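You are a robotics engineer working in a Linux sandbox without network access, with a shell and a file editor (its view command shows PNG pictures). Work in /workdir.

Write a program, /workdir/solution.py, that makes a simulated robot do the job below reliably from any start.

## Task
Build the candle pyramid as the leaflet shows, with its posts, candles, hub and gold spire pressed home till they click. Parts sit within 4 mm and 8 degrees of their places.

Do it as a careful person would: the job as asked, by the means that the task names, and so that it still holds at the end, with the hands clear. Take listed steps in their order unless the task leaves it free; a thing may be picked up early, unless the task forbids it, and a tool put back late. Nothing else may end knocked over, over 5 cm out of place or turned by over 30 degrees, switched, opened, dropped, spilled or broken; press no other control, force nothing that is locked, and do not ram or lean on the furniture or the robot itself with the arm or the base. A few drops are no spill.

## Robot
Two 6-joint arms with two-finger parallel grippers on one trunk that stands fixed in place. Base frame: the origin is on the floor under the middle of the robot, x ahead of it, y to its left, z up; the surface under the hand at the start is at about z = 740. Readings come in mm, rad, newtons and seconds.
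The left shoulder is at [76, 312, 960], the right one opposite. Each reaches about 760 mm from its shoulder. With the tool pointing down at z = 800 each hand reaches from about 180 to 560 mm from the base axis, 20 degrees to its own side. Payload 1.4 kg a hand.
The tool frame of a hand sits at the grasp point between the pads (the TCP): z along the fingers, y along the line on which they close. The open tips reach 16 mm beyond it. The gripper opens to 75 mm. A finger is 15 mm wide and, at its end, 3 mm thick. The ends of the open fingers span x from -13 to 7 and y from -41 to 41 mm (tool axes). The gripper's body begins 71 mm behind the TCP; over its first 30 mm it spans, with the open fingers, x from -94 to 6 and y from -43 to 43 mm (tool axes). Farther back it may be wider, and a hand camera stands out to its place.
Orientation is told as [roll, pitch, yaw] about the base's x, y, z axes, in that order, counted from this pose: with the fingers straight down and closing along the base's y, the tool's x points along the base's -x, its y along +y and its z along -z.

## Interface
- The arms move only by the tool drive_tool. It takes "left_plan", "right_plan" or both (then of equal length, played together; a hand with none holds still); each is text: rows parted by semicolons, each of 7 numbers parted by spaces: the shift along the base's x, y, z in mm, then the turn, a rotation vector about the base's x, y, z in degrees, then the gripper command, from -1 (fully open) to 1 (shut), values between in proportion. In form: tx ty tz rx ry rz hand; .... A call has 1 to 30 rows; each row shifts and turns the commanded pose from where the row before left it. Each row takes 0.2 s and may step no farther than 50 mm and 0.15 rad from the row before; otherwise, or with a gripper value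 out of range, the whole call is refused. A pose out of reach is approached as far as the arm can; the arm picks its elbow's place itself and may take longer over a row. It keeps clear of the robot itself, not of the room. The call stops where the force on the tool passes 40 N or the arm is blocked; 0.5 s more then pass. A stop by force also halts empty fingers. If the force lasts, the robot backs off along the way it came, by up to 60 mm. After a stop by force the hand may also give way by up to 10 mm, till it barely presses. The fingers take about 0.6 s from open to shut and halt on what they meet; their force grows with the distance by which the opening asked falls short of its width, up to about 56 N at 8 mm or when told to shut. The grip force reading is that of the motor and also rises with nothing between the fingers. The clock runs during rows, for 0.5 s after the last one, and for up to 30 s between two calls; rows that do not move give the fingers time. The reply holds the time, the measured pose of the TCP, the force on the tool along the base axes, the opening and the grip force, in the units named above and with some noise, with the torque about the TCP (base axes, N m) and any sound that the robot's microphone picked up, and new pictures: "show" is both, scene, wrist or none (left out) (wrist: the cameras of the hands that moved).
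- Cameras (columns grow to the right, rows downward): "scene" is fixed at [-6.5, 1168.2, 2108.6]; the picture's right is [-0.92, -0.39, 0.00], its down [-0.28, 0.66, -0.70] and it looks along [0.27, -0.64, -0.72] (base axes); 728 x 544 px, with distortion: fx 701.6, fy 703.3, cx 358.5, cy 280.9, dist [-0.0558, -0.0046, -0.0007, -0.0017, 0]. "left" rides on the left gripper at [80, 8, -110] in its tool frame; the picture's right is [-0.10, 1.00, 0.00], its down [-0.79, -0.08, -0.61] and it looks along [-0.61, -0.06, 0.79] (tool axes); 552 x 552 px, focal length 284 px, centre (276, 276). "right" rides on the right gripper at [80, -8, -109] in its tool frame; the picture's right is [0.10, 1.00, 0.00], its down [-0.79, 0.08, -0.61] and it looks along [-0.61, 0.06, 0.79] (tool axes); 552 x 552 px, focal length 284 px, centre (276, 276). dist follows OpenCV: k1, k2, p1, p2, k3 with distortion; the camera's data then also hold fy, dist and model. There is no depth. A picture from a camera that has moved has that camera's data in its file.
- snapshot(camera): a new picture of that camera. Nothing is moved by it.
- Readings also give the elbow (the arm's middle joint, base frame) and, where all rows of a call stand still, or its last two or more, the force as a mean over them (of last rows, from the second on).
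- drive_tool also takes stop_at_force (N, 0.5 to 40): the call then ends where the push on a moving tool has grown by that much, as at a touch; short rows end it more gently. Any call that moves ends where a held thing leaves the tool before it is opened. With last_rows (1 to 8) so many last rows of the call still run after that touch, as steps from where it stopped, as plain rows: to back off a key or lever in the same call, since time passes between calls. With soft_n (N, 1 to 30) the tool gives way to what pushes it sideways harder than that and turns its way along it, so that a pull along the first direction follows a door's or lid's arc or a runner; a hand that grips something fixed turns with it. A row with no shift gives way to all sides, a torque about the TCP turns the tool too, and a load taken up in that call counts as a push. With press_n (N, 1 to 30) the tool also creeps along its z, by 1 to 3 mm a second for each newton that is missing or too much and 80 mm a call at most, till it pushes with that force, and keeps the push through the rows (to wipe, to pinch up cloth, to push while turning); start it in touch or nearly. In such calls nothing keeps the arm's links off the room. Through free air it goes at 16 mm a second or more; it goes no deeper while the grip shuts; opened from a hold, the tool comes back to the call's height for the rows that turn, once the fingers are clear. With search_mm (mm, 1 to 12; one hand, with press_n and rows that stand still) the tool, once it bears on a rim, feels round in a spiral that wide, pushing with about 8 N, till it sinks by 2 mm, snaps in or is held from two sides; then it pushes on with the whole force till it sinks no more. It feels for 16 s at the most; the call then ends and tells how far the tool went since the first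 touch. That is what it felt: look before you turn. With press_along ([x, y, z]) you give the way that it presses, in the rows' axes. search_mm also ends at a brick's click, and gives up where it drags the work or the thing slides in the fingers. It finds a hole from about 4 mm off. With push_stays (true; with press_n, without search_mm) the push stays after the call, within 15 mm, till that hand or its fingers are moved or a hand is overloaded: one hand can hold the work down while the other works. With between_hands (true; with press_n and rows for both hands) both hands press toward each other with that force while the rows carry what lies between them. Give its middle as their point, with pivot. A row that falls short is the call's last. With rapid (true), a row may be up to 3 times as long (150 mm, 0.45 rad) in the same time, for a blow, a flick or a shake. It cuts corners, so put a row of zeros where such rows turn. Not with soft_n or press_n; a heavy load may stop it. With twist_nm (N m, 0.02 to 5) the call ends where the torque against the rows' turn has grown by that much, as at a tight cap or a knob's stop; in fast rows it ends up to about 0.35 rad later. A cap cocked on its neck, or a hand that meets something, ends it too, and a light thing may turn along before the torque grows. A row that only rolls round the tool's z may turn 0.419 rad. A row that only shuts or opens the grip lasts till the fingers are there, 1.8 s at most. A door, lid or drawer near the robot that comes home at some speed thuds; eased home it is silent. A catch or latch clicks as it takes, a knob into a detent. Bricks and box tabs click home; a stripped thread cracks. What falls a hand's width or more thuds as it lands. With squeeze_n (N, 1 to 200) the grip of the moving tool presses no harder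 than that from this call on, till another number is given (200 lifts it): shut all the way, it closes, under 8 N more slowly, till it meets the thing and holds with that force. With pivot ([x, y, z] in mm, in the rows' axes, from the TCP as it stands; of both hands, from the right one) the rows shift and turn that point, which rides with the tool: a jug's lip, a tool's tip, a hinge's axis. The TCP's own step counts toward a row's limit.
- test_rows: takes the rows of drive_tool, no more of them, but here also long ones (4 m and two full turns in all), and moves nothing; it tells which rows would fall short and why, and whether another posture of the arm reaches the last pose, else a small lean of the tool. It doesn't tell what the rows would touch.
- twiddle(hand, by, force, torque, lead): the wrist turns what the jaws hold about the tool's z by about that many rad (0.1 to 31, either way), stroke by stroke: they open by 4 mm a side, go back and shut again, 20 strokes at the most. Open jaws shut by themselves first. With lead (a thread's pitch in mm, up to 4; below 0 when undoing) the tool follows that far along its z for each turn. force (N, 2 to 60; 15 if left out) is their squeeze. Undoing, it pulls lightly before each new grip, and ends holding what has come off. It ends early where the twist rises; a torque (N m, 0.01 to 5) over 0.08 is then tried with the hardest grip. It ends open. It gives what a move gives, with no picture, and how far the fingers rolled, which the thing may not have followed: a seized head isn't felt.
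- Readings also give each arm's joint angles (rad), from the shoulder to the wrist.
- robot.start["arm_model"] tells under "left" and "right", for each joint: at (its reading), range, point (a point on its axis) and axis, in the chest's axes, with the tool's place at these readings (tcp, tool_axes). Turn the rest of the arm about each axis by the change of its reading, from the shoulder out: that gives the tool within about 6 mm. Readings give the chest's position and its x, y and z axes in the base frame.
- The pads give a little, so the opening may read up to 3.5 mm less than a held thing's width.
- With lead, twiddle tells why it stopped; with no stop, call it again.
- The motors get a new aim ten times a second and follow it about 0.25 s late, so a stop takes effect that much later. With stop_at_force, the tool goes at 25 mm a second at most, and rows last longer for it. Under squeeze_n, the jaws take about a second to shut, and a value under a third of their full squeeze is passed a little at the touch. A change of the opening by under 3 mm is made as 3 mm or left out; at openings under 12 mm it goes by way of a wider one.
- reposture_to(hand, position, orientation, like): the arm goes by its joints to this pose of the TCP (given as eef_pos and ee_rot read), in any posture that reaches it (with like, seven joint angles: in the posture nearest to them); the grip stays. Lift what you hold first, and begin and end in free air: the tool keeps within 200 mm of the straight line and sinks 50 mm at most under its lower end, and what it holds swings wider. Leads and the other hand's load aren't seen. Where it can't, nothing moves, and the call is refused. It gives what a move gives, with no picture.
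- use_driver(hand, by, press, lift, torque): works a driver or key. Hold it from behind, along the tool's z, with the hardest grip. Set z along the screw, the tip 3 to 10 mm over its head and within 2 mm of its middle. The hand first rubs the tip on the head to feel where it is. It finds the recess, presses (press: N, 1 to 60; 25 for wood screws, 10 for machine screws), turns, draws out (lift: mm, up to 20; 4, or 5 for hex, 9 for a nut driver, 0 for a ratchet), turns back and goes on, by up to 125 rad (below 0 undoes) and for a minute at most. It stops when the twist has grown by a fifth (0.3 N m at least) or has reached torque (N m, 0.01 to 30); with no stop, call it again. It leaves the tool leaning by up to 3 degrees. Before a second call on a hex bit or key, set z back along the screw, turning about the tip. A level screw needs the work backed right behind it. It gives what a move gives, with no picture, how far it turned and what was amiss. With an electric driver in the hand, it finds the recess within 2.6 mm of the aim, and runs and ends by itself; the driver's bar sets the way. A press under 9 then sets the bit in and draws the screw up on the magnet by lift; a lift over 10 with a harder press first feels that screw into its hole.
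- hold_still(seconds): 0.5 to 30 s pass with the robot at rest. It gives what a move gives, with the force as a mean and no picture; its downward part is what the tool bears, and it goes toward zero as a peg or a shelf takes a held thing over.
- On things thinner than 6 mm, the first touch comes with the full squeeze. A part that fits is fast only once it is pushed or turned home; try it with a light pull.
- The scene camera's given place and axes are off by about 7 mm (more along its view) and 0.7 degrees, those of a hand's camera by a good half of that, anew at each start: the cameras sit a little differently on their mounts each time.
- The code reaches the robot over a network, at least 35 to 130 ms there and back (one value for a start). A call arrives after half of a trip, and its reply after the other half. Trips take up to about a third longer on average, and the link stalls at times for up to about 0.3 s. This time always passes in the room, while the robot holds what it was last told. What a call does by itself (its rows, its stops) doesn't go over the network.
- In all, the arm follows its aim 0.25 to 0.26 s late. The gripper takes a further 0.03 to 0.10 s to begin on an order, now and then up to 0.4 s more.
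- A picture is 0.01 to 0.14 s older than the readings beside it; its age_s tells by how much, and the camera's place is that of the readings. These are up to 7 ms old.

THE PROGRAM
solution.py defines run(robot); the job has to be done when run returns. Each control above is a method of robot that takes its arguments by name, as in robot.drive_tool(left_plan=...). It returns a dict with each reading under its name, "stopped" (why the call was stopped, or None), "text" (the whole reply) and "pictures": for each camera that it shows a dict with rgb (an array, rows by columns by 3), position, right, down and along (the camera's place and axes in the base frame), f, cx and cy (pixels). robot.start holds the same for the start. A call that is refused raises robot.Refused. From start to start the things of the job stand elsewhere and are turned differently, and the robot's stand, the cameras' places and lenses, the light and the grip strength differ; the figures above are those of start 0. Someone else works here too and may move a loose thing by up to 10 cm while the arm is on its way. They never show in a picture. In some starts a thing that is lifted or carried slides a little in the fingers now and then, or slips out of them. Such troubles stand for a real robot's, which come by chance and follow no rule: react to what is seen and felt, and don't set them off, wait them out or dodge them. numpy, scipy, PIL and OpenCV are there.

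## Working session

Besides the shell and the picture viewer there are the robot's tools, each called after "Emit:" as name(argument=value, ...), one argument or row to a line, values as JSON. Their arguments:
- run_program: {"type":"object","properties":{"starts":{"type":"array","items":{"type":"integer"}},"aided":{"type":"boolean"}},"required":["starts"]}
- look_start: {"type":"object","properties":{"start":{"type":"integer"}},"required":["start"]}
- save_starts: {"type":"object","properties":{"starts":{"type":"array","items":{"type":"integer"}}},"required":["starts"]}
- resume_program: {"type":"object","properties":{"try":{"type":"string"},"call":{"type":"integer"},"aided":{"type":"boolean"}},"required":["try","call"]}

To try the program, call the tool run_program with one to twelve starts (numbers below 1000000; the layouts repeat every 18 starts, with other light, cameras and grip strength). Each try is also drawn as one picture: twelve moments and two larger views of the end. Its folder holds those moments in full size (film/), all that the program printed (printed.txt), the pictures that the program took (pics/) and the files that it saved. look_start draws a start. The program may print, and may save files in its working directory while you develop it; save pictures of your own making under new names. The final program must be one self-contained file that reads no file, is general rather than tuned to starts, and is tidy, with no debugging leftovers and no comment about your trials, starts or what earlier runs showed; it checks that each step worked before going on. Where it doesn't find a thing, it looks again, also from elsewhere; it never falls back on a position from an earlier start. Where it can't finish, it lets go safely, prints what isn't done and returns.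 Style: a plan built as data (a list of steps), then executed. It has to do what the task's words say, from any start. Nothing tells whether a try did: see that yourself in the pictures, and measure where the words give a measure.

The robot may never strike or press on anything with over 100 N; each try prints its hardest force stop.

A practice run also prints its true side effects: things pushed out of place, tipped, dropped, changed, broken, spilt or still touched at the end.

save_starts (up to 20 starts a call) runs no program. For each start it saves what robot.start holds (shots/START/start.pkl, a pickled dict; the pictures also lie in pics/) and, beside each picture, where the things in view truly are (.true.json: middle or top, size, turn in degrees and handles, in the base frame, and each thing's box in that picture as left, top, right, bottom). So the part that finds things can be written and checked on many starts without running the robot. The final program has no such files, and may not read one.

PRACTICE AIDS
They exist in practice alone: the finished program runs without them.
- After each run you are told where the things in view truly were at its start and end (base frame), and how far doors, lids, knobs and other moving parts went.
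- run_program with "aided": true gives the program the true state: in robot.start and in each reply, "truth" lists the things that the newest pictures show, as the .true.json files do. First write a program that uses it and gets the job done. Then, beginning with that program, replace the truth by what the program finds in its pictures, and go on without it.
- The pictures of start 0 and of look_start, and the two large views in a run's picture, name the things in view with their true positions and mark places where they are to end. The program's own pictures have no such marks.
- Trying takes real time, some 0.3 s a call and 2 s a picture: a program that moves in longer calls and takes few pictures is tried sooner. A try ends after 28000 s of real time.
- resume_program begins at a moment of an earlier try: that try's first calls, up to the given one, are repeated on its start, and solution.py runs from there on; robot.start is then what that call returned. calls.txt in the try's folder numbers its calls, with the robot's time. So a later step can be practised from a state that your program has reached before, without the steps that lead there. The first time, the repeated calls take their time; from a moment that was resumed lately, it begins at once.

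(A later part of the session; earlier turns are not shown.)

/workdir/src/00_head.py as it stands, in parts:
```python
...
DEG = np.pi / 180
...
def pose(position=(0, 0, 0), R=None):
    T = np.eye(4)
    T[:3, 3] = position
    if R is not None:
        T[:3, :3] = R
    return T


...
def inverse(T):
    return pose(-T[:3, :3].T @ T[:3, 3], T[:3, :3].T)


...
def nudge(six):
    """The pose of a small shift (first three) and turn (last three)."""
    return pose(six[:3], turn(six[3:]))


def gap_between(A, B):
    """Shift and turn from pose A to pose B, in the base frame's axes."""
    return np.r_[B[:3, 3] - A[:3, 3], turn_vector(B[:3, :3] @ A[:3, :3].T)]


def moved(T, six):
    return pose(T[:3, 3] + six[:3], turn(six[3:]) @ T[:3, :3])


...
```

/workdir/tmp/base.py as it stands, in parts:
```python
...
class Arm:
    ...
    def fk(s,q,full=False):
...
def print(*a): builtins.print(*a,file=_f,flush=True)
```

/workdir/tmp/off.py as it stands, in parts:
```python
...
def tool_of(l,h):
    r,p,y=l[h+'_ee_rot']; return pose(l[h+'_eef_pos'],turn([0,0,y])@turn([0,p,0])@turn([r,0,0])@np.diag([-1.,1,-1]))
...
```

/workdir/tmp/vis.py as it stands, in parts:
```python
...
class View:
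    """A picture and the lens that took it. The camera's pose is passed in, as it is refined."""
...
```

```bash
cd /workdir; cat tmp/geom.py tmp/off.py tmp/kin.py tmp/base.py
```

```text
# parametrised geometry for the offline fit
P0=dict(
 bT=18,bH=66,bHr=4.1,bC=88,bF=17.5,bFh=1.2,bCr=10.5,bCh=13,bWr=8,bWh=3,bPr=3,
 tD=8,tS=9,tS1=52,tS2=58,tR=5.7,tR1=150,tT=4,tP=30,tPr=2.5,tPh=16,
 pL=12,pTr=3.8,pA=9,pA1=16,pB1=23,pB=6.7,pC1=55,pC=7.5,pD1=98,pD=6.5,pE1=108,pE=8,pE2=126,pU=3,
 cR=7,c1=57,c2=64,c2r=3,
 fP=10,f0=12,f0r=12,f1=25,f1a=7,f1r=10,f2=38,f2a=5,f2r=7.5,f3r=.6,
 mP=10,m0=12,m0r=7,m1=29,m1r=5.5,m2=34,m2r=11.3,m3=39,m3r=6.5,
 sR=7.5,s1=11,s2=16,s2r=4.5,s3=22,s3r=7,s4=26,s4r=7.5,s5=31,s5r=5.5,s6=35,s6r=2.5,s7=48,s7r=.8,
 hR=28,hH=24,hPr=3,hS0=13,hS1=25,hSw=2.7,
 kN=22,kX=72,kW=12.5,kT=79,kTw=5.5,kHr=3.7,kCr=7,
 rX0=-30,rX1=30,rY=140,rH=20,qX0=-50,qX1=50,qY=82,qH=20,
 vX0=-9,vX1=14,vW=4.5,vH=18,vT=6,vTw=2.2,vL=16,vA=-35,vB=8,vZ=9,vb0=13,vw0=7,vb1=70,vw1=20,vb2=83,vw2=6,vt=1.2)
def build(p,only=None):
    g=type('g',(),p); S={}
    def want(n): return only is None or n in only
    if want('base'):
        s=Solid().prism(WALNUT,ring(115,6),0,g.bT)
        for c in ring(g.bH,3): s.hole(g.bHr,g.bT,c)
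        for c in ring(g.bC,3,np.pi/3): s.lathe(BRASS,[(g.bT,g.bF),(g.bT+g.bFh,g.bF),(g.bT+g.bFh,g.bCr),(g.bT+g.bCh,g.bCr)],c)
        s.lathe(BRASS,[(g.bT,g.bWr),(g.bT+g.bWh,g.bWr)]).lathe(STEEL,[(g.bT+g.bWh,g.bPr),(62,g.bPr),(64,g.bPr-1.5)])
        S['base']=s
    if want('turntable'):
        s=Solid().lathe(WHITE,[(0,46),(g.tD,46)]).lathe(MAPLE,[(g.tD,g.tS),(g.tS1,g.tS),(g.tS2,g.tR),(g.tR1,g.tR),(g.tR1,g.tT),(161,g.tT),(162,g.tT-1)])
        for c in ring(g.tP,3,np.pi/3): s.lathe(MAPLE,[(g.tD,g.tPr),(g.tPh-1,g.tPr),(g.tPh,g.tPr-1)],c)
        S['turntable']=s
    if want('post'): S['post']=Solid().lathe(MAPLE,[(-g.pL,g.pTr-1),(1-g.pL,g.pTr),(0,g.pTr),(0,g.pA),(g.pA1,g.pA),(g.pB1,g.pB),(g.pC1,g.pC),(g.pD1,g.pD),(g.pE1,g.pE),(g.pE2,g.pE),(g.pE2,g.pU),(146-g.pL,g.pU),(147-g.pL,g.pU-1)])
    if want('candle'): S['candle']=Solid().lathe(RED,[(0,g.cR),(g.c1,g.cR),(g.c2,g.c2r)])
    if want('fir'): S['fir']=Solid().lathe(MAPLE,[(0,g.fP),(g.f0,g.fP)]).lathe(GREEN,[(g.f0,g.f0r),(g.f1,g.f1a),(g.f1,g.f1r),(g.f2,g.f2a),(g.f2,g.f2r),(54,g.f3r)])
    if want('toadstool'): S['toadstool']=Solid().lathe(MAPLE,[(0,g.mP),(g.m0,g.mP)]).lathe(WHITE,[(g.m0,g.m0r),(g.m1,g.m1r)]).lathe(RED,[(g.m1,12.5),(g.m2,g.m2r),(g.m3,g.m3r),(41,1)])
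    if want('spire'): S['spire']=Solid().lathe(BRASS,[(0,g.sR),(g.s1,g.sR),(g.s2,g.s2r),(g.s3,g.s3r),(g.s4,g.s4r),(g.s5,g.s5r),(g.s6,g.s6r),(g.s7,g.s7r)])
    if want('hub'):
        s=Solid().lathe(RED,[(0,g.hR),(g.hH,g.hR)]).lathe(MAPLE,[(g.hH,g.hPr),(31,g.hPr),(32,g.hPr-1)])
        for k in range(6): s.block(HOLE,(g.hS0,g.hS1),(-g.hSw,g.hSw),(g.hH-.1,g.hH+.05),at(0,0,0,k*np.pi/3))
        S['hub']=s
    if want('crown'):
        s=Solid(); n=(g.kN/2,g.kN*.866)
        for k in range(3): s.prism(WALNUT,[(0,0),(n[0],-n[1]),(g.kX,-g.kW),(g.kT,-g.kTw),(g.kT,g.kTw),(g.kX,g.kW),n],0,10,at(0,0,0,k*2*np.pi/3))
        for c in ring(66,3): s.hole(g.kHr,10,c)
        s.hole(g.kCr,10); S['crown']=s
    if want('vane rack'): S['vane rack']=Solid().block(CHERRY,(g.rX0,g.rX1),(-g.rY,g.rY),(0,g.rH))
    if want('post rack'): S['post rack']=Solid().block(CHERRY,(g.qX0,g.qX1),(-g.qY,g.qY),(0,g.qH))
    if want('vane'):
        s=Solid().block(MAPLE,(g.vX0,g.vX1),(-g.vW,g.vW),(0,g.vH)).block(MAPLE,(-g.vT,g.vT),(-g.vTw,g.vTw),(-g.vL,0))
        s.prism(MAPLE,[(g.vb0,-g.vw0),(g.vb1,-g.vw1),(g.vb2,-g.vw2),(g.vb2,g.vw2),(g.vb1,g.vw1),(g.vb0,g.vw0)],-g.vt,g.vt,pose((0,0,g.vZ),turn([0,-g.vB*DEG,0])@turn([-g.vA*DEG,0,0])))
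        S['vane']=s
    return {k:v.done() for k,v in S.items()}
import pickle,sys,time
for f in ('src/00_head.py','tmp/solid.py','tmp/geom.py','tmp/vis.py'): exec(open('/workdir/'+f).read())
import os,json
def cm(*comps):
    return [(np.float32(w/np.prod(s)/15.7),np.float32(m),np.float32(np.diag(1/np.array(s)))) for w,m,s in comps]
COLOUR_MODEL={ROOM:cm((1,(.05,.1,0),(.25,.3,.7))),CLOTH:cm((1,(0,0,-.1),(.04,.05,.35))),WALNUT:cm((1,(.38,.3,-.55),(.12,.12,.4))),CHERRY:cm((1,(.55,.5,-.35),(.15,.18,.4))),
 MAPLE:cm((1,(.2,.38,.05),(.07,.14,.35))),BRASS:cm((1,(.35,1,-.3),(.15,.35,.5))),RED:cm((1,(1.1,.1,-.7),(.3,.15,.4))),GREEN:cm((1,(-.5,.45,-.9),(.2,.2,.4))),
 WHITE:cm((1,(.08,.07,.4),(.04,.06,.2))),HOLE:cm((1,(.3,.15,-1.7),(.3,.2,.4))),STEEL:cm((1,(.15,.1,-.1),(.15,.15,.6))),GRIPPER:cm((1,(.04,0,-.9),(.06,.06,.45)))}
if os.path.exists('/workdir/tmp/colours.pkl'): COLOUR_MODEL.update(pickle.load(open('/workdir/tmp/colours.pkl','rb')))
if os.path.exists('/workdir/tmp/P.json'): P0.update(json.load(open('/workdir/tmp/P.json')))
def crude_hand(gap):
    s=Solid().piece(GRIPPER,[(x,y,z) for x in(-94,10) for y in (-50,50) for z in (-65,-130)])
    for sg in (1,-1): s.piece(GRIPPER,[(x,sg*(gap/2+y),z) for x,y,z in [(-3,-2,17),(9,-2,17),(-3,6,17),(9,6,17),(-90,-2,-65),(10,-2,-65),(10,30,-65),(-90,20,-65)]])
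    return s.done()
def tool_of(l,h):
    r,p,y=l[h+'_ee_rot']; return pose(l[h+'_eef_pos'],turn([0,0,y])@turn([0,p,0])@turn([r,0,0])@np.diag([-1.,1,-1]))
def fit_cam(v,solids,extra,sig=(15,.1),reaches=(40,16,6,4)):
    """free camera, fixed things"""
    T0=v.pose.copy(); Pi=np.diag(1/np.repeat(sig,3)**2); ex=[(s,inverse(T0)@T) for s,T in extra]
    for reach in reaches:
        v.arrange(solids+[(s,v.pose@T) for s,T in ex]); v.balance()
        o=[v.outline(s,T) for s,T in solids]; pts,px,n,m=[np.concatenate(c) for c in zip(*o)]
        if len(pts)<10: return None
        off,sc=v.edge_scores(px,n,m,reach); g=v.edge_jacobian(pts,n); J=-np.c_[g,np.cross(pts-v.pose[:3,3],g)]
        d=np.zeros(6); e=gap_between(T0,v.pose)
        for sp in np.geomspace(reach/2,max(.5,reach/12),6):
            r,w=pick_edges(off,sc,J@d,np.full(len(pts),sp)); W=w/(sp*sp*2)
            d=np.linalg.solve(J.T@(J*W[:,None])+Pi,J.T@(W*r)-Pi@e)
        v.pose=moved(v.pose,d)
    return dict(pts=pts,px=px,n=n,m=m,r=r-J@d,w=w,J=J,d=d)
def draw(v,solids,extra=(),sc=2,res=None):
    im=cv2.resize(v.rgb.astype('u1')[:,:,::-1],None,fx=sc,fy=sc,interpolation=cv2.INTER_CUBIC)
    v.arrange(list(solids)+list(extra))
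    for s,T in solids:
        for p in v.outline(s,T)[1]:
            q=((p+.5)*sc-.5)*16; cv2.circle(im,tuple(int(x) for x in q),12,(255,0,255),-1,cv2.LINE_AA,4)
    return im[::-1,::-1].copy()
import numpy as np,pickle
from scipy.spatial.transform import Rotation as Rot
R0=np.diag([-1.,1,-1])
def rv(w): 
    import cv2
    return cv2.Rodrigues(np.asarray(w,float))[0]
def rot(r,p,y): return Rot.from_euler('xyz',[r,p,y],degrees=True).as_matrix()@R0
class Arm:
    def __init__(s,m,chest=(0,0,960)):
        k=[0,1,3,4,5,6]
        s.at=np.array(m['at'])[k]; s.rng=np.array(m['range'])[k]; s.pt=np.array(m['point'])[k]+chest
        s.ax=np.array(m['axis'])[k]; s.ax/=np.linalg.norm(s.ax,axis=1)[:,None]
        s.tcp=np.array(m['tcp'])+chest; s.R=Rot.from_matrix(np.array(m['tool_axes']).T).as_matrix()
    def fk(s,q,full=False):
        R=np.eye(3);t=np.zeros(3);P=[];A=[]
        for i in range(6):
            P.append(R@s.pt[i]+t);A.append(R@s.ax[i])
            Ri=rv(s.ax[i]*(q[i]-s.at[i])); t=t+R@(s.pt[i]-Ri@s.pt[i]); R=R@Ri
        p=R@s.tcp+t
        if full:
            P=np.array(P);A=np.array(A)
            return p,R@s.R,np.vstack([np.cross(A,p-P).T,A.T]),P,A
        return p,R@s.R
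    def ik(s,p,R,q=None):
        q=s.at.copy() if q is None else q.copy()
        for it in range(60):
            pp,RR,J,_,_=s.fk(q,True)
            e=np.r_[p-pp,200*Rot.from_matrix(R@RR.T).as_rotvec()]
            if np.linalg.norm(e)<.01:break
            J[3:]*=200
            d=np.linalg.solve(J.T@J+25*np.eye(6),J.T@e); d*=min(1,.4/np.abs(d).max()); q=q+d
            q[2]=np.clip(q[2],0.0,3.0)
        return q,np.linalg.norm(e),min((q-s.rng[:,0]).min(),(s.rng[:,1]-q).min())
if __name__=='__main__':
    d=pickle.load(open('shots/2/start.pkl','rb'))
    L=pickle.load(open('runs/003_start2/log.pkl','rb'))
    for h in ('left','right'):
        a=Arm(d['arm_model'][h])
        q0=np.array([0,0,np.pi/2,0,np.pi/2,0]); p,R,J,P,A=a.fk(q0,True); print(p.round(1),R.round(3),P.round(1),A.round(3),sep='\n')
        for l in L[::3]:
            q=np.array(l[h+'_joint angles'])[[0,1,3,4,5,6]]; p,R=a.fk(q)
            print((p-l[h+'_eef_pos']).round(1),np.degrees(Rot.from_matrix(R@R0).as_euler('xyz')-l[h+'_ee_rot']).round(2))
    a=Arm(d['arm_model']['right'])
    for pitch in (0,-15,-30,-45,-60,-90):
        print('pitch',pitch)
        for z in (750,790,830,880,920,960,1000,1040):
            ok=[]
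            for r in range(150,800,10):
                q,e,m=a.ik(np.array([60+r,-300,z]),rot(0,pitch,0))
                if e<1 and m>.08: ok.append(r)
            print('  z',z,(ok[0],ok[-1]) if ok else None,end='')
        print()
import numpy as np, pickle, time, os, cv2
from scipy.spatial.transform import Rotation as Rot
R0=np.diag([-1.,1,-1])
def rv(w): return cv2.Rodrigues(np.asarray(w,float))[0]
def rot(r,p,y): return Rot.from_euler('xyz',[r,p,y],degrees=True).as_matrix()@R0
class B:
    def __init__(s,robot):
        s.r=robot; s.last=robot.start; s.g={'left':-1,'right':-1}; s.log=[dict(robot.start)]
        s.cmd={h:s.pose(h) for h in s.g}
    def pose(s,h):
        return np.array(s.last[h+'_eef_pos']),Rot.from_euler('xyz',s.last[h+'_ee_rot']).as_matrix()@R0
    def rec(s,tag=None):
        d=dict(s.last); d['cmd']=dict(s.cmd); d['tag']=tag; s.log.append(d)
    def go(s,h,p,R,show=None,step=35,pad=0,tag=None,**kw):
        p0,Rr=s.cmd[h]
        d=np.array(p)-p0; w=Rot.from_matrix(R@Rr.T).as_rotvec()
        n=int(max(np.linalg.norm(d)/step,np.linalg.norm(w)/0.13))+1
        row=' '.join('%.4f'%v for v in [*(d/n),*np.degrees(w/n),s.g[h]])
        kw[h+'_plan']=';'.join([row]*n+['0 0 0 0 0 0 %.3f'%s.g[h]]*pad)
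        if show: kw['show']=show
        t=time.time()
        s.last=s.r.drive_tool(**kw); s.cmd[h]=(np.array(p,float),R)
        pm,Rm=s.pose(h)
        print(h,np.round(p,1),'err',(pm-p).round(1),np.degrees(Rot.from_matrix(Rm@R.T).as_rotvec()).round(1),s.last['stopped'],s.last[h+'_ft_force'],round(time.time()-t,2),'SHORT' if 'out of reach' in s.last['text'] else '')
        s.rec(tag)
    def save(s): pickle.dump(s.log,open('log.pkl','wb'))
class Arm:
    def __init__(s,m,chest=(0,0,960)):
        k=[0,1,3,4,5,6]
        s.at=np.array(m['at'])[k]; s.rng=np.array(m['range'])[k]; s.pt=np.array(m['point'])[k]+chest
        s.ax=np.array(m['axis'])[k]; s.ax/=np.linalg.norm(s.ax,axis=1)[:,None]
        s.tcp=np.array(m['tcp'])+chest; s.R=Rot.from_matrix(np.array(m['tool_axes']).T).as_matrix()
    def fk(s,q,full=False):
        R=np.eye(3);t=np.zeros(3);P=[];A=[]
        for i in range(6):
            P.append(R@s.pt[i]+t);A.append(R@s.ax[i])
            Ri=rv(s.ax[i]*(q[i]-s.at[i])); t=t+R@(s.pt[i]-Ri@s.pt[i]); R=R@Ri
        p=R@s.tcp+t
        if full:
            P=np.array(P);A=np.array(A)
            return p,R@s.R,np.vstack([np.cross(A,p-P).T,A.T]),P,A
        return p,R@s.R
    def ik(s,p,R,q=None):
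        q=s.at.copy() if q is None else q.copy()
        for it in range(60):
            pp,RR,J,_,_=s.fk(q,True)
            e=np.r_[p-pp,200*cv2.Rodrigues(R@RR.T)[0].ravel()]
            if np.linalg.norm(e)<.01:break
            J[3:]*=200
            d=np.linalg.solve(J.T@J+25*np.eye(6),J.T@e); d*=min(1,.4/np.abs(d).max()); q=q+d
            q[2]=np.clip(q[2],0.0,3.0)
        return q,np.linalg.norm(e),min((q-s.rng[:,0]).min(),(s.rng[:,1]-q).min())
    def ok(s,p,R):
        q,e,m=s.ik(np.array(p,float),R); return e<.5 and m>.06
def view(h,t,dist,elev,az,off,roll=0):
    e,a=np.radians([elev,az]); c=np.array(t)-dist*np.array([np.cos(e)*np.cos(a),np.cos(e)*np.sin(a),-np.sin(e)])
    R=rot(roll,-(52.3-(elev-off)),az)
    return c-R@[80,8 if h=='left' else -8,-110],R,c
import builtins
_f=open('out.txt','w')
def print(*a): builtins.print(*a,file=_f,flush=True)
```

```bash
cd /workdir; cat tmp/t1.py tmp/t2.py tmp/mg.py; cat solution.py | tail -60; ls tmp/006_start6 tmp/006_start8
```

```text
exec(open('tmp/off.py').read())
S=build(P0); H=crude_hand(75)
out={}
for run in ('005_start1','005_start15','005_start11'):
  L=pickle.load(open(f'runs/{run}/log.pkl','rb')); ims=[]; corr={h:np.eye(4) for h in HANDS}
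  for i,l in enumerate(L):
    if l.get('tag') not in ('cal','small'): continue
    (h,p),=l['pictures'].items(); t=[t for t in l['truth'] if 'base' in t['name']][0]
    B=at(*t['centre'][:2],740,(t['yaw']+90)*DEG); v=View(p); T0=v.pose.copy(); tool=tool_of(l,h)
    v.pose=T0@corr[h]; t0=time.time()
    f=fit_cam(v,[(S['base'],B)],[(H,v.pose@inverse(T0)@tool)])
    if f is None: continue
    q=f['w'].mean(); e=gap_between(T0,v.pose)
    if q>.45: corr[h]=inverse(T0)@v.pose; out[run,i]=(h,v.pose,q)
    if i%6==0 or q<.45: print(run,i,h,len(f['w']),'q %.2f rms %.2f'%(q,np.sqrt((f['w']*f['r']**2).sum()/f['w'].sum())),e[:3].round(1),(e[3:]/DEG).round(1),round(time.time()-t0,2))
    if i%15==0: ims.append(draw(v,[(S['base'],B)])[500:,150:950])
  if run=='005_start1': cv2.imwrite('tmp/a.png',np.vstack([np.hstack(ims[:2]),np.hstack(ims[-2:])]))
pickle.dump(out,open('tmp/cams.pkl','wb'))
exec(open('tmp/off.py').read())
import sys; sys.path.insert(0,'tmp'); from kin import Arm
from scipy.optimize import least_squares
np.set_printoptions(linewidth=200,suppress=True)
C=pickle.load(open('tmp/cams.pkl','rb'))
def torques(a,q):
    p,R,J,P,A=a.fk(q,True)
    coms=[None,(P[1]+P[2])/2,(P[2]+P[3])/2,P[4],P[5],p+R@[-44,0,-85]]; ms=[0,1.2,1.0,.45,.35,.7]
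    return np.array([sum(np.cross(coms[k]-P[j],[0,0,-9.81e-3*ms[k]])@A[j] for k in range(max(j,1),6)) for j in range(6)])
for run in ('005_start1','005_start15','005_start11'):
  L=pickle.load(open(f'runs/{run}/log.pkl','rb'))
  for h in HANDS:
    a=Arm(L[0]['arm_model'][h]); I=[i for (r,i),c in C.items() if r==run and c[0]==h]
    M=[inverse(tool_of(L[i],h))@View(L[i]['pictures'][h]).pose for i in I]
    dm=np.array([gap_between(M[0],m) for m in M]); M0=moved(M[0],dm.mean(0))
    Q=[];DQ=[];E=[]
    for i in I:
        T=View(L[i]['pictures'][h]).pose@inverse(M0); qr=np.array(L[i][h+'_joint angles'])[[0,1,3,4,5,6]]
        Q.append(a.ik(T[:3,3],T[:3,:3],qr)[0]); DQ.append(qr-np.array(L[i-1][h+'_joint angles'])[[0,1,3,4,5,6]]); E.append(Q[-1]-qr)
    Q=np.array(Q);DQ=np.array(DQ); TQ=np.array([torques(a,q) for q in Q])
    print(run,h,'mount noise',dm.std(0).round(4),'q-qr',(np.std(E,0)*1e3).round(1))
    for mode in (0,1,2):
      def res(x,full=False):
        out=[]
        for i,q,tq,dq in zip(I,Q,TQ,DQ):
            qq=q+x[:6]+(mode>0)*x[12:18]*(tq-TQ.mean(0))+(mode>1)*x[18:24]*np.clip(dq/.02,-1,1)
            p,R,J,_,_=a.fk(qq,True); T=pose(p,R)@M0@nudge(x[6:12]); Tt=C[run,i][1]
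            c=inverse(T)@[470,-60,760,1]; e=gap_between(T,Tt)
            if full: out.append(np.linalg.solve(J,gap_between(pose(p,R),Tt@inverse(M0@nudge(x[6:12])))))
            else: out.append(np.r_[(Tt@c-T@c)[:3],e[3:]*200])
        return np.array(out) if full else np.r_[np.ravel(out),x[6:9]/4,x[9:12]/.008,x[:6]/.05,x[12:]/.05]
      x=least_squares(res,np.zeros(24),loss='soft_l1').x; r=res(x)[:6*len(I)].reshape(-1,6)
      print('  ',mode,'rms',r.std(0).round(2),'offs',(x[:6]*1e3).round(),'mount',x[6:9].round(1),(x[9:12]/DEG).round(1),'flex',(x[12:18]*1e3).round(),'lash',(x[18:]*1e3).round(1))
      if mode==1 and run[-2:]=='15' and h=='left':
        for e,tq,dq,q in zip(res(x,True)+x[12:18]*(TQ-TQ.mean(0)),TQ,DQ,Q): print('       e',(e*1e3).round(),'tq',tq[1:].round(2),'dq',(dq*1e3).round())
import sys,cv2,numpy as np
# usage: mg.py out cols scale [crop=x0,y0,x1,y1] [flip] files...
out,cols,sc=sys.argv[1],int(sys.argv[2]),float(sys.argv[3]); a=sys.argv[4:]
crop=None;flip=False
if a[0].startswith('crop='): crop=[int(v) for v in a[0][5:].split(',')]; a=a[1:]
if a[0]=='flip': flip=True;a=a[1:]
ims=[]
for f in a:
    im=cv2.imread(f)
    if crop: im=im[crop[1]:crop[3],crop[0]:crop[2]]
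    if flip: im=im[::-1,::-1]
    im=cv2.resize(im,None,fx=sc,fy=sc,interpolation=cv2.INTER_CUBIC if sc>1 else cv2.INTER_AREA)
    cv2.putText(im,f.split('/')[-1][:-4],(4,16),0,.55,(0,255,255),1,cv2.LINE_AA); ims.append(im)
H=max(i.shape[0] for i in ims);W=max(i.shape[1] for i in ims)
ims=[np.pad(i,((0,H-i.shape[0]),(0,W-i.shape[1]),(0,0))) for i in ims]
while len(ims)%cols: ims.append(ims[0]*0)
cv2.imwrite(out,np.vstack([np.hstack(ims[i:i+cols]) for i in range(0,len(ims),cols)]))
    def goto(h,p,R,tag,high=1040):
        p0,R0_=b.cmd[h]
        if high:
            def up(p,R):
                for z in range(high,900,-20):
                    if A[h].ok([p[0],p[1],z],R): return np.array([p[0],p[1],max(z,p[2])])
                return p
            b.go(h,up(p0,R0_),R0_); b.go(h,up(p,R),R)
        b.go(h,p,R,pad=2,show='wrist',tag=tag)
    home={'left':[300,420,1040],'right':[300,-420,1040]}
    for h in b.g: b.go(h,home[h],rot(0,-35,0))
    if extra:
        T=T+[dict(name='hub',centre=[*extra[0],752],size=[54,54,34]),dict(name='spire',centre=[*extra[1],760],size=[16,16,40])]
        seen={}
        for h in b.g:
          for t in T:
            c=np.array(t['centre']); n=t['name']
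            if (c[1]>0)!=(h=='left'): continue
            seen[n]=seen.get(n,0)+1
            if seen[n]>1 or n=='pyramid base': continue
            az0=np.degrees(np.arctan2(c[1]-(300 if h=='left' else -300),c[0]-60))
            d0={'turntable':200,'turned post':200,'red candle':130,'pyramid base':170,'crown plate':130}.get(n,95)
            for elev,offs in ((14,(26,34)),(42,(28,34)),(65,(30,))) :
                got=0
                for da in (0,-30,30,-55,55):
                    for off in offs:
                        p,R,cam=view(h,c,d0,elev,az0+da,off)
                        bad=not A[h].ok(p,R) or cam[2]<780 or p[0]>660
                        for o in T:
                            for pt,cl in ((cam,30),(p,45 if o is not t else 12),((p+cam)/2+[0,0,40],30)):
                                if np.hypot(*(pt[:2]-o['centre'][:2]))<cl+max(o['size'][:2])/2 and pt[2]<740+o['size'][2]+(25 if o is not t else 0): bad=True
                        if not bad:
                            goto(h,p,R,(n,elev,da)); got+=1; break
                    if got>=(2 if elev<50 else 1): break
          goto(h,home[h],rot(0,-35,0),'home')
        for h,o,s in ():
            b.go(o,[430,-150,950],rot(0,0,0))
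            p,R,_=view(h,[430,-150,1010],300,5,-80,15); goto(h,p,R,'hand')
            b.g[o]=1; b.go(o,[430,-150,950],rot(0,0,90),pad=4)
            b.go(h,p,R,show='wrist',tag='hand')
            b.go(o,[430,-150,950],rot(0,0,-80),pad=4)
            b.g[h]=1
            b.go(h,p,R,pad=4,show='wrist',tag='hand')
    else:
        for h in b.g:
            n=0
            az0=np.degrees(np.arctan2(base[1]-(300 if h=='left' else -300),base[0]-60))
            while n<30:
                p,R,cam=view(h,base+[0,0,-14]+np.r_[rng.uniform(-40,40,2),0],rng.uniform(150,330),rng.uniform(30,72),az0+rng.uniform(-45,45),rng.uniform(12,24),rng.uniform(-15,15))
                if A[h].ok(p,R) and 1060>p[2]>(945 if p[1]>0 else 870) and p[0]<620:
                    goto(h,p,R,'cal',high=0); n+=1
                    if n%10==0:
                        for k in range(4):
                            p=p+rng.uniform(-8,8,3); goto(h,p,R,'small',high=0)
            goto(h,home[h],rot(0,-35,0),'home')
    for h,y in (('left',300),('right',-300)):
        b.go(h,[350,y,1000],rot(0,-10,0))
    for g in (-1,-.5,0,.5,.8,1):
        b.last=robot.drive_tool(left_plan=';'.join(['0 0 0 0 0 0 %f'%g]*5),right_plan=';'.join(['0 0 0 0 0 0 %f'%g]*5),show='wrist'); b.rec(('grip',g))
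    b.save()
tmp/006_start6:
100l.png
100r.png
101l.png
101r.png
102l.png
102r.png
103l.png
103r.png
11l.png
14l.png
17l.png
20l.png
23l.png
26l.png
29l.png
32l.png
35l.png
38l.png
41l.png
44l.png
47l.png
50l.png
53l.png
56r.png
59r.png
5l.png
62r.png
65r.png
68r.png
71r.png
74r.png
77r.png
80r.png
83r.png
86r.png
89r.png
8l.png
92r.png
95r.png
98l.png
98r.png
99l.png
99r.png

tmp/006_start8:
11l.png
14l.png
17l.png
20l.png
23l.png
26l.png
29l.png
32l.png
35l.png
38l.png
41l.png
44l.png
47l.png
50l.png
53l.png
56l.png
59l.png
5l.png
62l.png
65r.png
68r.png
71r.png
74r.png
77r.png
80r.png
83r.png
86r.png
89l.png
89r.png
8l.png
90l.png
90r.png
91l.png
91r.png
92l.png
92r.png
93l.png
93r.png
94l.png
94r.png
```

View /workdir/start0/pics/000_scene.png

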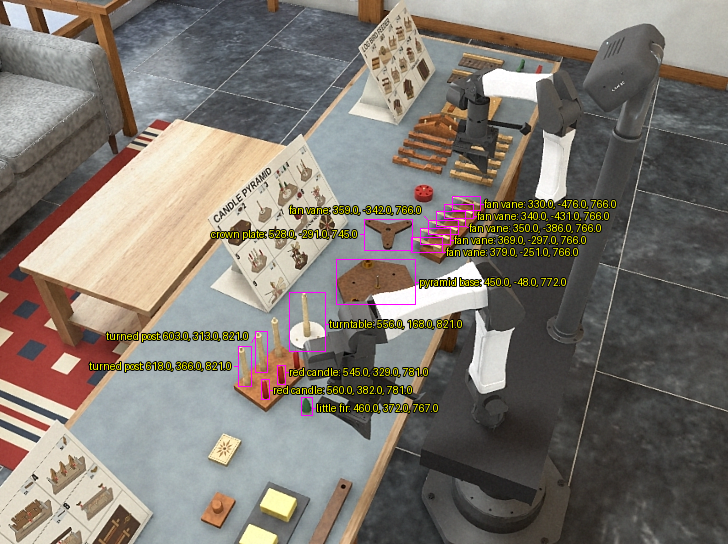

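```bash
cd /workdir; python - <<'E'
import pickle
for r in ('006_start6','006_start8'):
    L=pickle.load(open(f'runs/{r}/log.pkl','rb'))
    print(r,[(i,l.get('tag')) for i,l in enumerate(L) if l.get('pictures')])
E
cd tmp/006_start6; python ../mg.py ../a.png 4 0.75 flip 5l.png 14l.png 20l.png 29l.png 35l.png 44l.png 56r.png 62r.png 68r.png 74r.png 80r.png 89r.png
```

```text
006_start6 [(0, None), (5, ('turntable', 14, 0)), (8, ('turntable', 14, -30)), (11, ('turntable', 42, 0)), (14, ('turntable', 42, -30)), (17, ('little fir', 14, 0)), (20, ('little fir', 14, -30)), (23, ('little fir', 42, -30)), (26, ('little fir', 42, 30)), (29, ('little fir', 65, -30)), (32, ('little toadstool', 14, -30)), (35, ('turned post', 14, 0)), (38, ('turned post', 14, -30)), (41, ('turned post', 42, 0)), (44, ('turned post', 42, -30)), (47, ('red candle', 14, -30)), (50, ('red candle', 14, -55)), (53, 'home'), (56, ('crown plate', 42, 0)), (59, ('crown plate', 42, -30)), (62, ('crown plate', 65, 0)), (65, ('fan vane', 14, 0)), (68, ('fan vane', 14, -30)), (71, ('fan vane', 42, -55)), (74, ('hub', 42, 0)), (77, ('hub', 42, -30)), (80, ('hub', 65, 0)), (83, ('spire', 14, -55)), (86, ('spire', 42, 0)), (89, ('spire', 42, -30)), (92, ('spire', 65, 0)), (95, 'home'), (98, ('grip', -1)), (99, ('grip', -0.5)), (100, ('grip', 0)), (101, ('grip', 0.5)), (102, ('grip', 0.8)), (103, ('grip', 1))]
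006_start8 [(0, None), (5, ('turntable', 14, 0)), (8, ('turntable', 14, -30)), (11, ('turntable', 42, 0)), (14, ('turntable', 42, -30)), (17, ('little fir', 14, -30)), (20, ('little fir', 14, -55)), (23, ('little fir', 42, -55)), (26, ('little fir', 65, -55)), (29, ('little toadstool', 14, 55)), (32, ('little toadstool', 42, 55)), (35, ('little toadstool', 65, 55)), (38, ('turned post', 14, 0)), (41, ('turned post', 14, -30)), (44, ('turned post', 42, 0)), (47, ('turned post', 42, -30)), (50, ('turned post', 65, 0)), (53, ('red candle', 14, 0)), (56, ('red candle', 14, -30)), (59, ('red candle', 42, -55)), (62, 'home'), (65, ('fan vane', 14, 0)), (68, ('fan vane', 14, -30)), (71, ('fan vane', 42, 0)), (74, ('fan vane', 42, -30)), (77, ('hub', 42, 0)), (80, ('hub', 42, -30)), (83, ('spire', 14, -55)), (86, 'home'), (89, ('grip', -1)), (90, ('grip', -0.5)), (91, ('grip', 0)), (92, ('grip', 0.5)), (93, ('grip', 0.8)), (94, ('grip', 1))]
```

View /workdir/tmp/a.png

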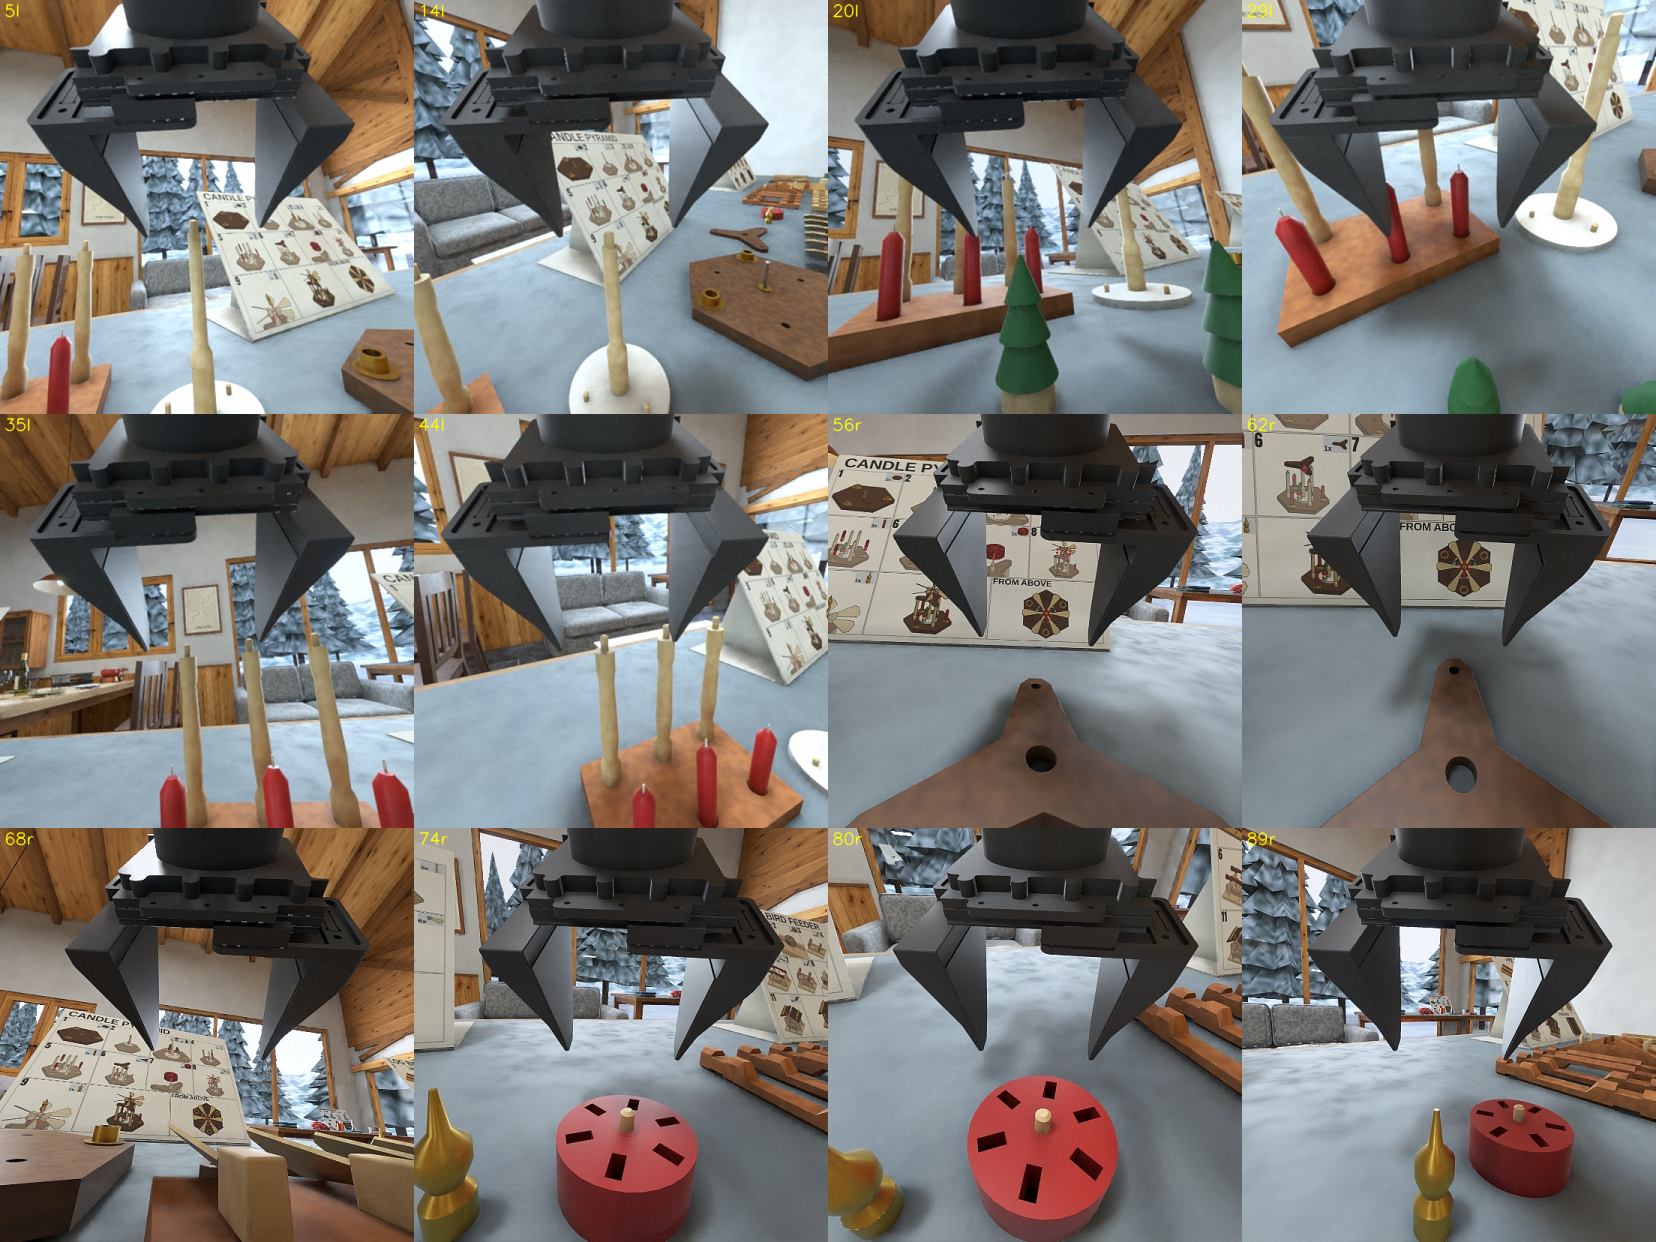

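```bash
cd /workdir; cat > tmp/t3.py <<'E'
exec(open('tmp/off.py').read())
import sys; sys.path.insert(0,'tmp'); from kin import Arm
from scipy.optimize import least_squares
np.set_printoptions(linewidth=200,suppress=True)
C=pickle.load(open('tmp/cams.pkl','rb'))
def torques(a,q):
    p,R,J,P,A=a.fk(q,True)
    coms=[None,(P[1]+P[2])/2,(P[2]+P[3])/2,P[4],P[5],p+R@[-44,0,-85]]; ms=[0,1.2,1.0,.45,.35,.7]
    return np.array([sum(np.cross(coms[k]-P[j],[0,0,-9.81e-3*ms[k]])@A[j] for k in range(max(j,1),6)) for j in range(6)])
for run,h in (('005_start15','left'),('005_start15','right'),('005_start1','left')):
    L=pickle.load(open(f'runs/{run}/log.pkl','rb'))
    a=Arm(L[0]['arm_model'][h]); I=[i for (r,i),c in C.items() if r==run and c[0]==h]
    M=[inverse(tool_of(L[i],h))@View(L[i]['pictures'][h]).pose for i in I]
    dm=np.array([gap_between(M[0],m) for m in M]); M0=moved(M[0],dm.mean(0))
    Q=np.array([np.array(L[i][h+'_joint angles'])[[0,1,3,4,5,6]] for i in I])
    TQ=np.array([torques(a,q) for q in Q])
    def res(x):
        out=[]
        for i,q,tq in zip(I,Q,TQ):
            T=pose(*a.fk(q+x[:6]+x[12:18]*(tq-TQ.mean(0))))@inverse(pose(*a.fk(q)))@View(L[i]['pictures'][h]).pose@nudge(x[6:12]); Tt=C[run,i][1]
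            c=inverse(T)@[470,-60,760,1]; e=gap_between(T,Tt)
            out.append(np.r_[(Tt@c-T@c)[:3],e[3:]*200])
        return np.r_[np.ravel(out),x[6:9]/4,x[9:12]/.008,x[:6]/.05,x[12:]/.05]
    x=least_squares(res,np.zeros(18),loss='cauchy').x; r=res(x)[:6*len(I)].reshape(-1,6)
    print(run,h,'rms',r.std(0).round(2),'offs',(x[:6]*1e3).round(),'mount',x[6:9].round(1),(x[9:12]/DEG).round(1),'flex',(x[12:18]*1e3).round())
    if (run,h)==('005_start15','left'):
        for i,e,q in zip(I,r,Q): print(i,e.round(1),q.round(2),L[i]['pictures'][h].get('age_s'),[t['centre'] for t in L[i]['truth'] if 'base' in t['name']])
print(L[5]['truth'][:3])
E
python tmp/t3.py
```

```text
005_start15 left rms [6.36 6.57 9.83 5.02 4.41 0.61] offs [ 16. -56.  59. -75.  -5. 115.] mount [ -0.6 -14.6  -4. ] [-0.5  0.2  1.8] flex [ 0.  7. -6. 19.  7. -0.]
3 [1.1 1.1 0.3 0.8 0.3 0.5] [ 0.7   0.52  1.59  0.55  1.45 -0.25] 0.13 [[490.0, -85.0, 772.0]]
4 [ 4.   4.9 -0.2 -4.  -2.5  0.8] [0.71 0.88 0.76 1.12 1.46 0.51] 0.124 [[490.0, -85.0, 772.0]]
5 [ 0.3 -0.5 -1.9 -0.6  1.2  0.5] [ 0.72  0.51  1.42  0.84  1.47 -0.06] 0.118 [[490.0, -85.0, 772.0]]
6 [-0.1  3.6  0.9 -2.3 -2.   0.4] [0.91 0.84 1.04 0.88 1.93 0.79] 0.113 [[490.0, -85.0, 772.0]]
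7 [-1.3 -1.1 -0.2 -1.2 -0.3 -0. ] [0.79 0.81 1.04 0.97 1.6  0.05] 0.1 [[490.0, -85.0, 772.0]]
8 [-2.2  0.1 -0.1  0.1 -0.2  0.3] [0.97 0.62 1.51 0.65 2.12 0.69] 0.128 [[490.0, -85.0, 772.0]]
9 [ 15.7  -9.4  22.4 -12.7 -11.6   0.2] [0.76 1.07 0.65 1.04 1.58 0.55] 0.121 [[490.0, -85.0, 772.0]]
10 [-1.1 -1.2 -0.2 -0.2 -0.3 -0.1] [ 0.65  0.78  1.18  0.93  1.32 -0.43] 0.125 [[490.0, -85.0, 772.0]]
11 [-0.5 -0.1  0.7  1.  -0.4 -0.8] [0.91 0.47 1.79 0.19 1.82 0.25] 0.106 [[490.0, -85.0, 772.0]]
12 [ 15.6 -17.6  25.  -12.  -11.6   0.8] [ 0.72  0.99  0.6   1.4   1.54 -0.12] 0.11 [[490.0, -85.0, 772.0]]
13 [ 10.8 -13.   19.5 -11.3 -10.5   0.6] [ 0.72  1.04  0.49  1.44  1.54 -0.12] 0.102 [[490.0, -85.0, 772.0]]
14 [ 14.4 -15.5  31.3 -16.1 -15.5   0.6] [ 0.72  1.13  0.37  1.5   1.54 -0.12] 0.128 [[490.0, -85.0, 772.0]]
16 [-6.1  2.7  0.1 -4.3 -2.5  0.6] [ 0.7   1.07  0.42  1.46  1.54 -0.14] 0.112 [[490.0, -85.0, 772.0]]
19 [-1.6  0.4 -1.  -1.7 -0.1  0.9] [0.98 0.74 1.09 1.13 1.96 0.83] 0.119 [[490.0, -85.0, 772.0]]
21 [-6.7 10.6 -0.4 -3.5 -1.5  0.4] [0.82 1.16 0.4  1.24 1.78 0.4 ] 0.108 [[490.0, -85.0, 772.0]]
22 [-7.8  3.8  0.5 -0.1 -1.6  0.2] [ 0.57  1.    0.64  1.3   1.2  -0.81] 0.103 [[490.0, -85.0, 772.0]]
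23 [-3.4  3.4 -0.  -0.3 -0.2  0.5] [ 0.63  0.92  0.84  1.15  1.36 -0.54] 0.129 [[490.0, -85.0, 772.0]]
24 [-5.4  1.9 -0.  -0.5 -0.1  1.7] [ 0.64  0.94  0.74  1.23  1.44 -0.66] 0.132 [[490.0, -85.0, 772.0]]
25 [-0.6  6.6 -2.2 -3.6 -1.7  0.9] [0.74 0.97 0.59 1.31 1.5  0.43] 0.11 [[490.0, -85.0, 772.0]]
26 [-13.   12.2 -17.3   6.5   6.3  -0.4] [ 0.74  0.56  1.52  0.64  1.47 -0.07] 0.104 [[490.0, -85.0, 772.0]]
27 [-0.2 -1.5 -0.   0.5  0.2 -0.6] [ 0.73  0.54  1.54  0.61  1.47 -0.08] 0.119 [[490.0, -85.0, 772.0]]
28 [ 2.3  0.6 -0.5  0.5  0.   0.2] [ 0.74  0.53  1.56  0.6   1.47 -0.08] 0.112 [[490.0, -85.0, 772.0]]
29 [ 0.1 -1.4 -0.2  0.6  0.2 -0.7] [ 0.72  0.53  1.56  0.6   1.47 -0.09] 0.104 [[490.0, -85.0, 772.0]]
30 [ 0.1 -1.3 -0.5  0.7  0.4 -0.7] [ 0.72  0.52  1.61  0.56  1.47 -0.09] 0.129 [[490.0, -85.0, 772.0]]
31 [ 0.1  0.1  1.  -0.6 -0.9 -0.6] [ 0.65  0.67  1.24  0.82  1.26 -0.33] 0.132 [[490.0, -85.0, 772.0]]
32 [ 0.2 -0.5 -0.1  0.2  0.5  0.1] [0.78 0.56 1.58 0.52 1.66 0.  ] 0.102 [[490.0, -85.0, 772.0]]
33 [ 13.4 -17.8  28.1 -14.9 -11.5   0.2] [0.78 1.04 0.55 1.43 1.87 0.49] 0.106 [[490.0, -85.0, 772.0]]
34 [-0.7 -0.4  0.7  1.4  0.3 -0.5] [ 0.66  0.5   1.67  0.46  1.36 -0.33] 0.111 [[490.0, -85.0, 772.0]]
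35 [ 0.6  0.9 -1.  -2.3 -1.2  0.5] [0.89 0.75 0.97 1.1  1.74 0.66] 0.125 [[490.0, -85.0, 772.0]]
37 [-10.4   8.8 -14.4   5.3   3.5  -0.6] [0.85 0.54 1.36 0.72 1.6  0.1 ] 0.112 [[490.0, -85.0, 772.0]]
38 [-2.9 -0.  -1.1  0.5 -0.1 -0.1] [1.01 0.48 1.6  0.65 2.08 0.81] 0.103 [[490.0, -85.0, 772.0]]
39 [-0.1 -1.3 -1.2 -2.7 -2.5 -0.1] [0.97 0.82 0.88 1.09 1.74 0.76] 0.106 [[490.0, -85.0, 772.0]]
40 [ 0.   0.   0.7  0.7 -0.2 -0.9] [0.72 0.4  1.9  0.19 1.58 0.08] 0.109 [[490.0, -85.0, 772.0]]
41 [-0.  -0.1  0.5  0.8 -0.2 -0.8] [0.72 0.39 1.92 0.19 1.58 0.08] 0.102 [[490.0, -85.0, 772.0]]
42 [-0.3  0.2  0.7  0.9  0.  -1. ] [0.7  0.38 1.95 0.16 1.57 0.07] 0.117 [[490.0, -85.0, 772.0]]
43 [ 1.7  2.1  0.5  1.   0.  -0. ] [0.71 0.38 1.97 0.14 1.58 0.07] 0.109 [[490.0, -85.0, 772.0]]
44 [ 1.3  1.4  0.5  0.8  0.1 -0.3] [0.72 0.38 1.97 0.14 1.58 0.08] 0.102 [[490.0, -85.0, 772.0]]
005_start15 right rms [0.7  1.53 0.76 1.03 0.62 0.52] offs [ -1.  26. -18.  36.  33.   9.] mount [-1.9  5.  -1.7] [-0.5  0.3  0.3] flex [ 0. -2.  3.  3. -9. -0.]
005_start1 left rms [1.63 1.29 1.18 0.67 0.93 0.66] offs [-26.   6.   2.  36. -27.  -8.] mount [-0.4 -5.5  4.1] [-0.4 -0.   0. ] flex [ 0. -1. -1.  2. 31. -0.]
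[{'name': 'pyramid base', 'centre': [473.0, -67.0, 772.0], 'size': [199.0, 230.0, 64.0], 'yaw': -88.0, 'tilt': 0, 'foot_top_z': [740.0, 804.0]}, {'name': 'turntable', 'centre': [550.0, 100.0, 821.0], 'size': [92.0, 92.0, 162.0], 'yaw': -90.0, 'tilt': 0, 'foot_top_z': [740.0, 902.0]}, {'name': 'little fir', 'centre': [391.0, 284.0, 767.0], 'size': [24.0, 24.0, 54.0], 'yaw': -56.0, 'tilt': 0, 'foot_top_z': [740.0, 794.0]}]
```

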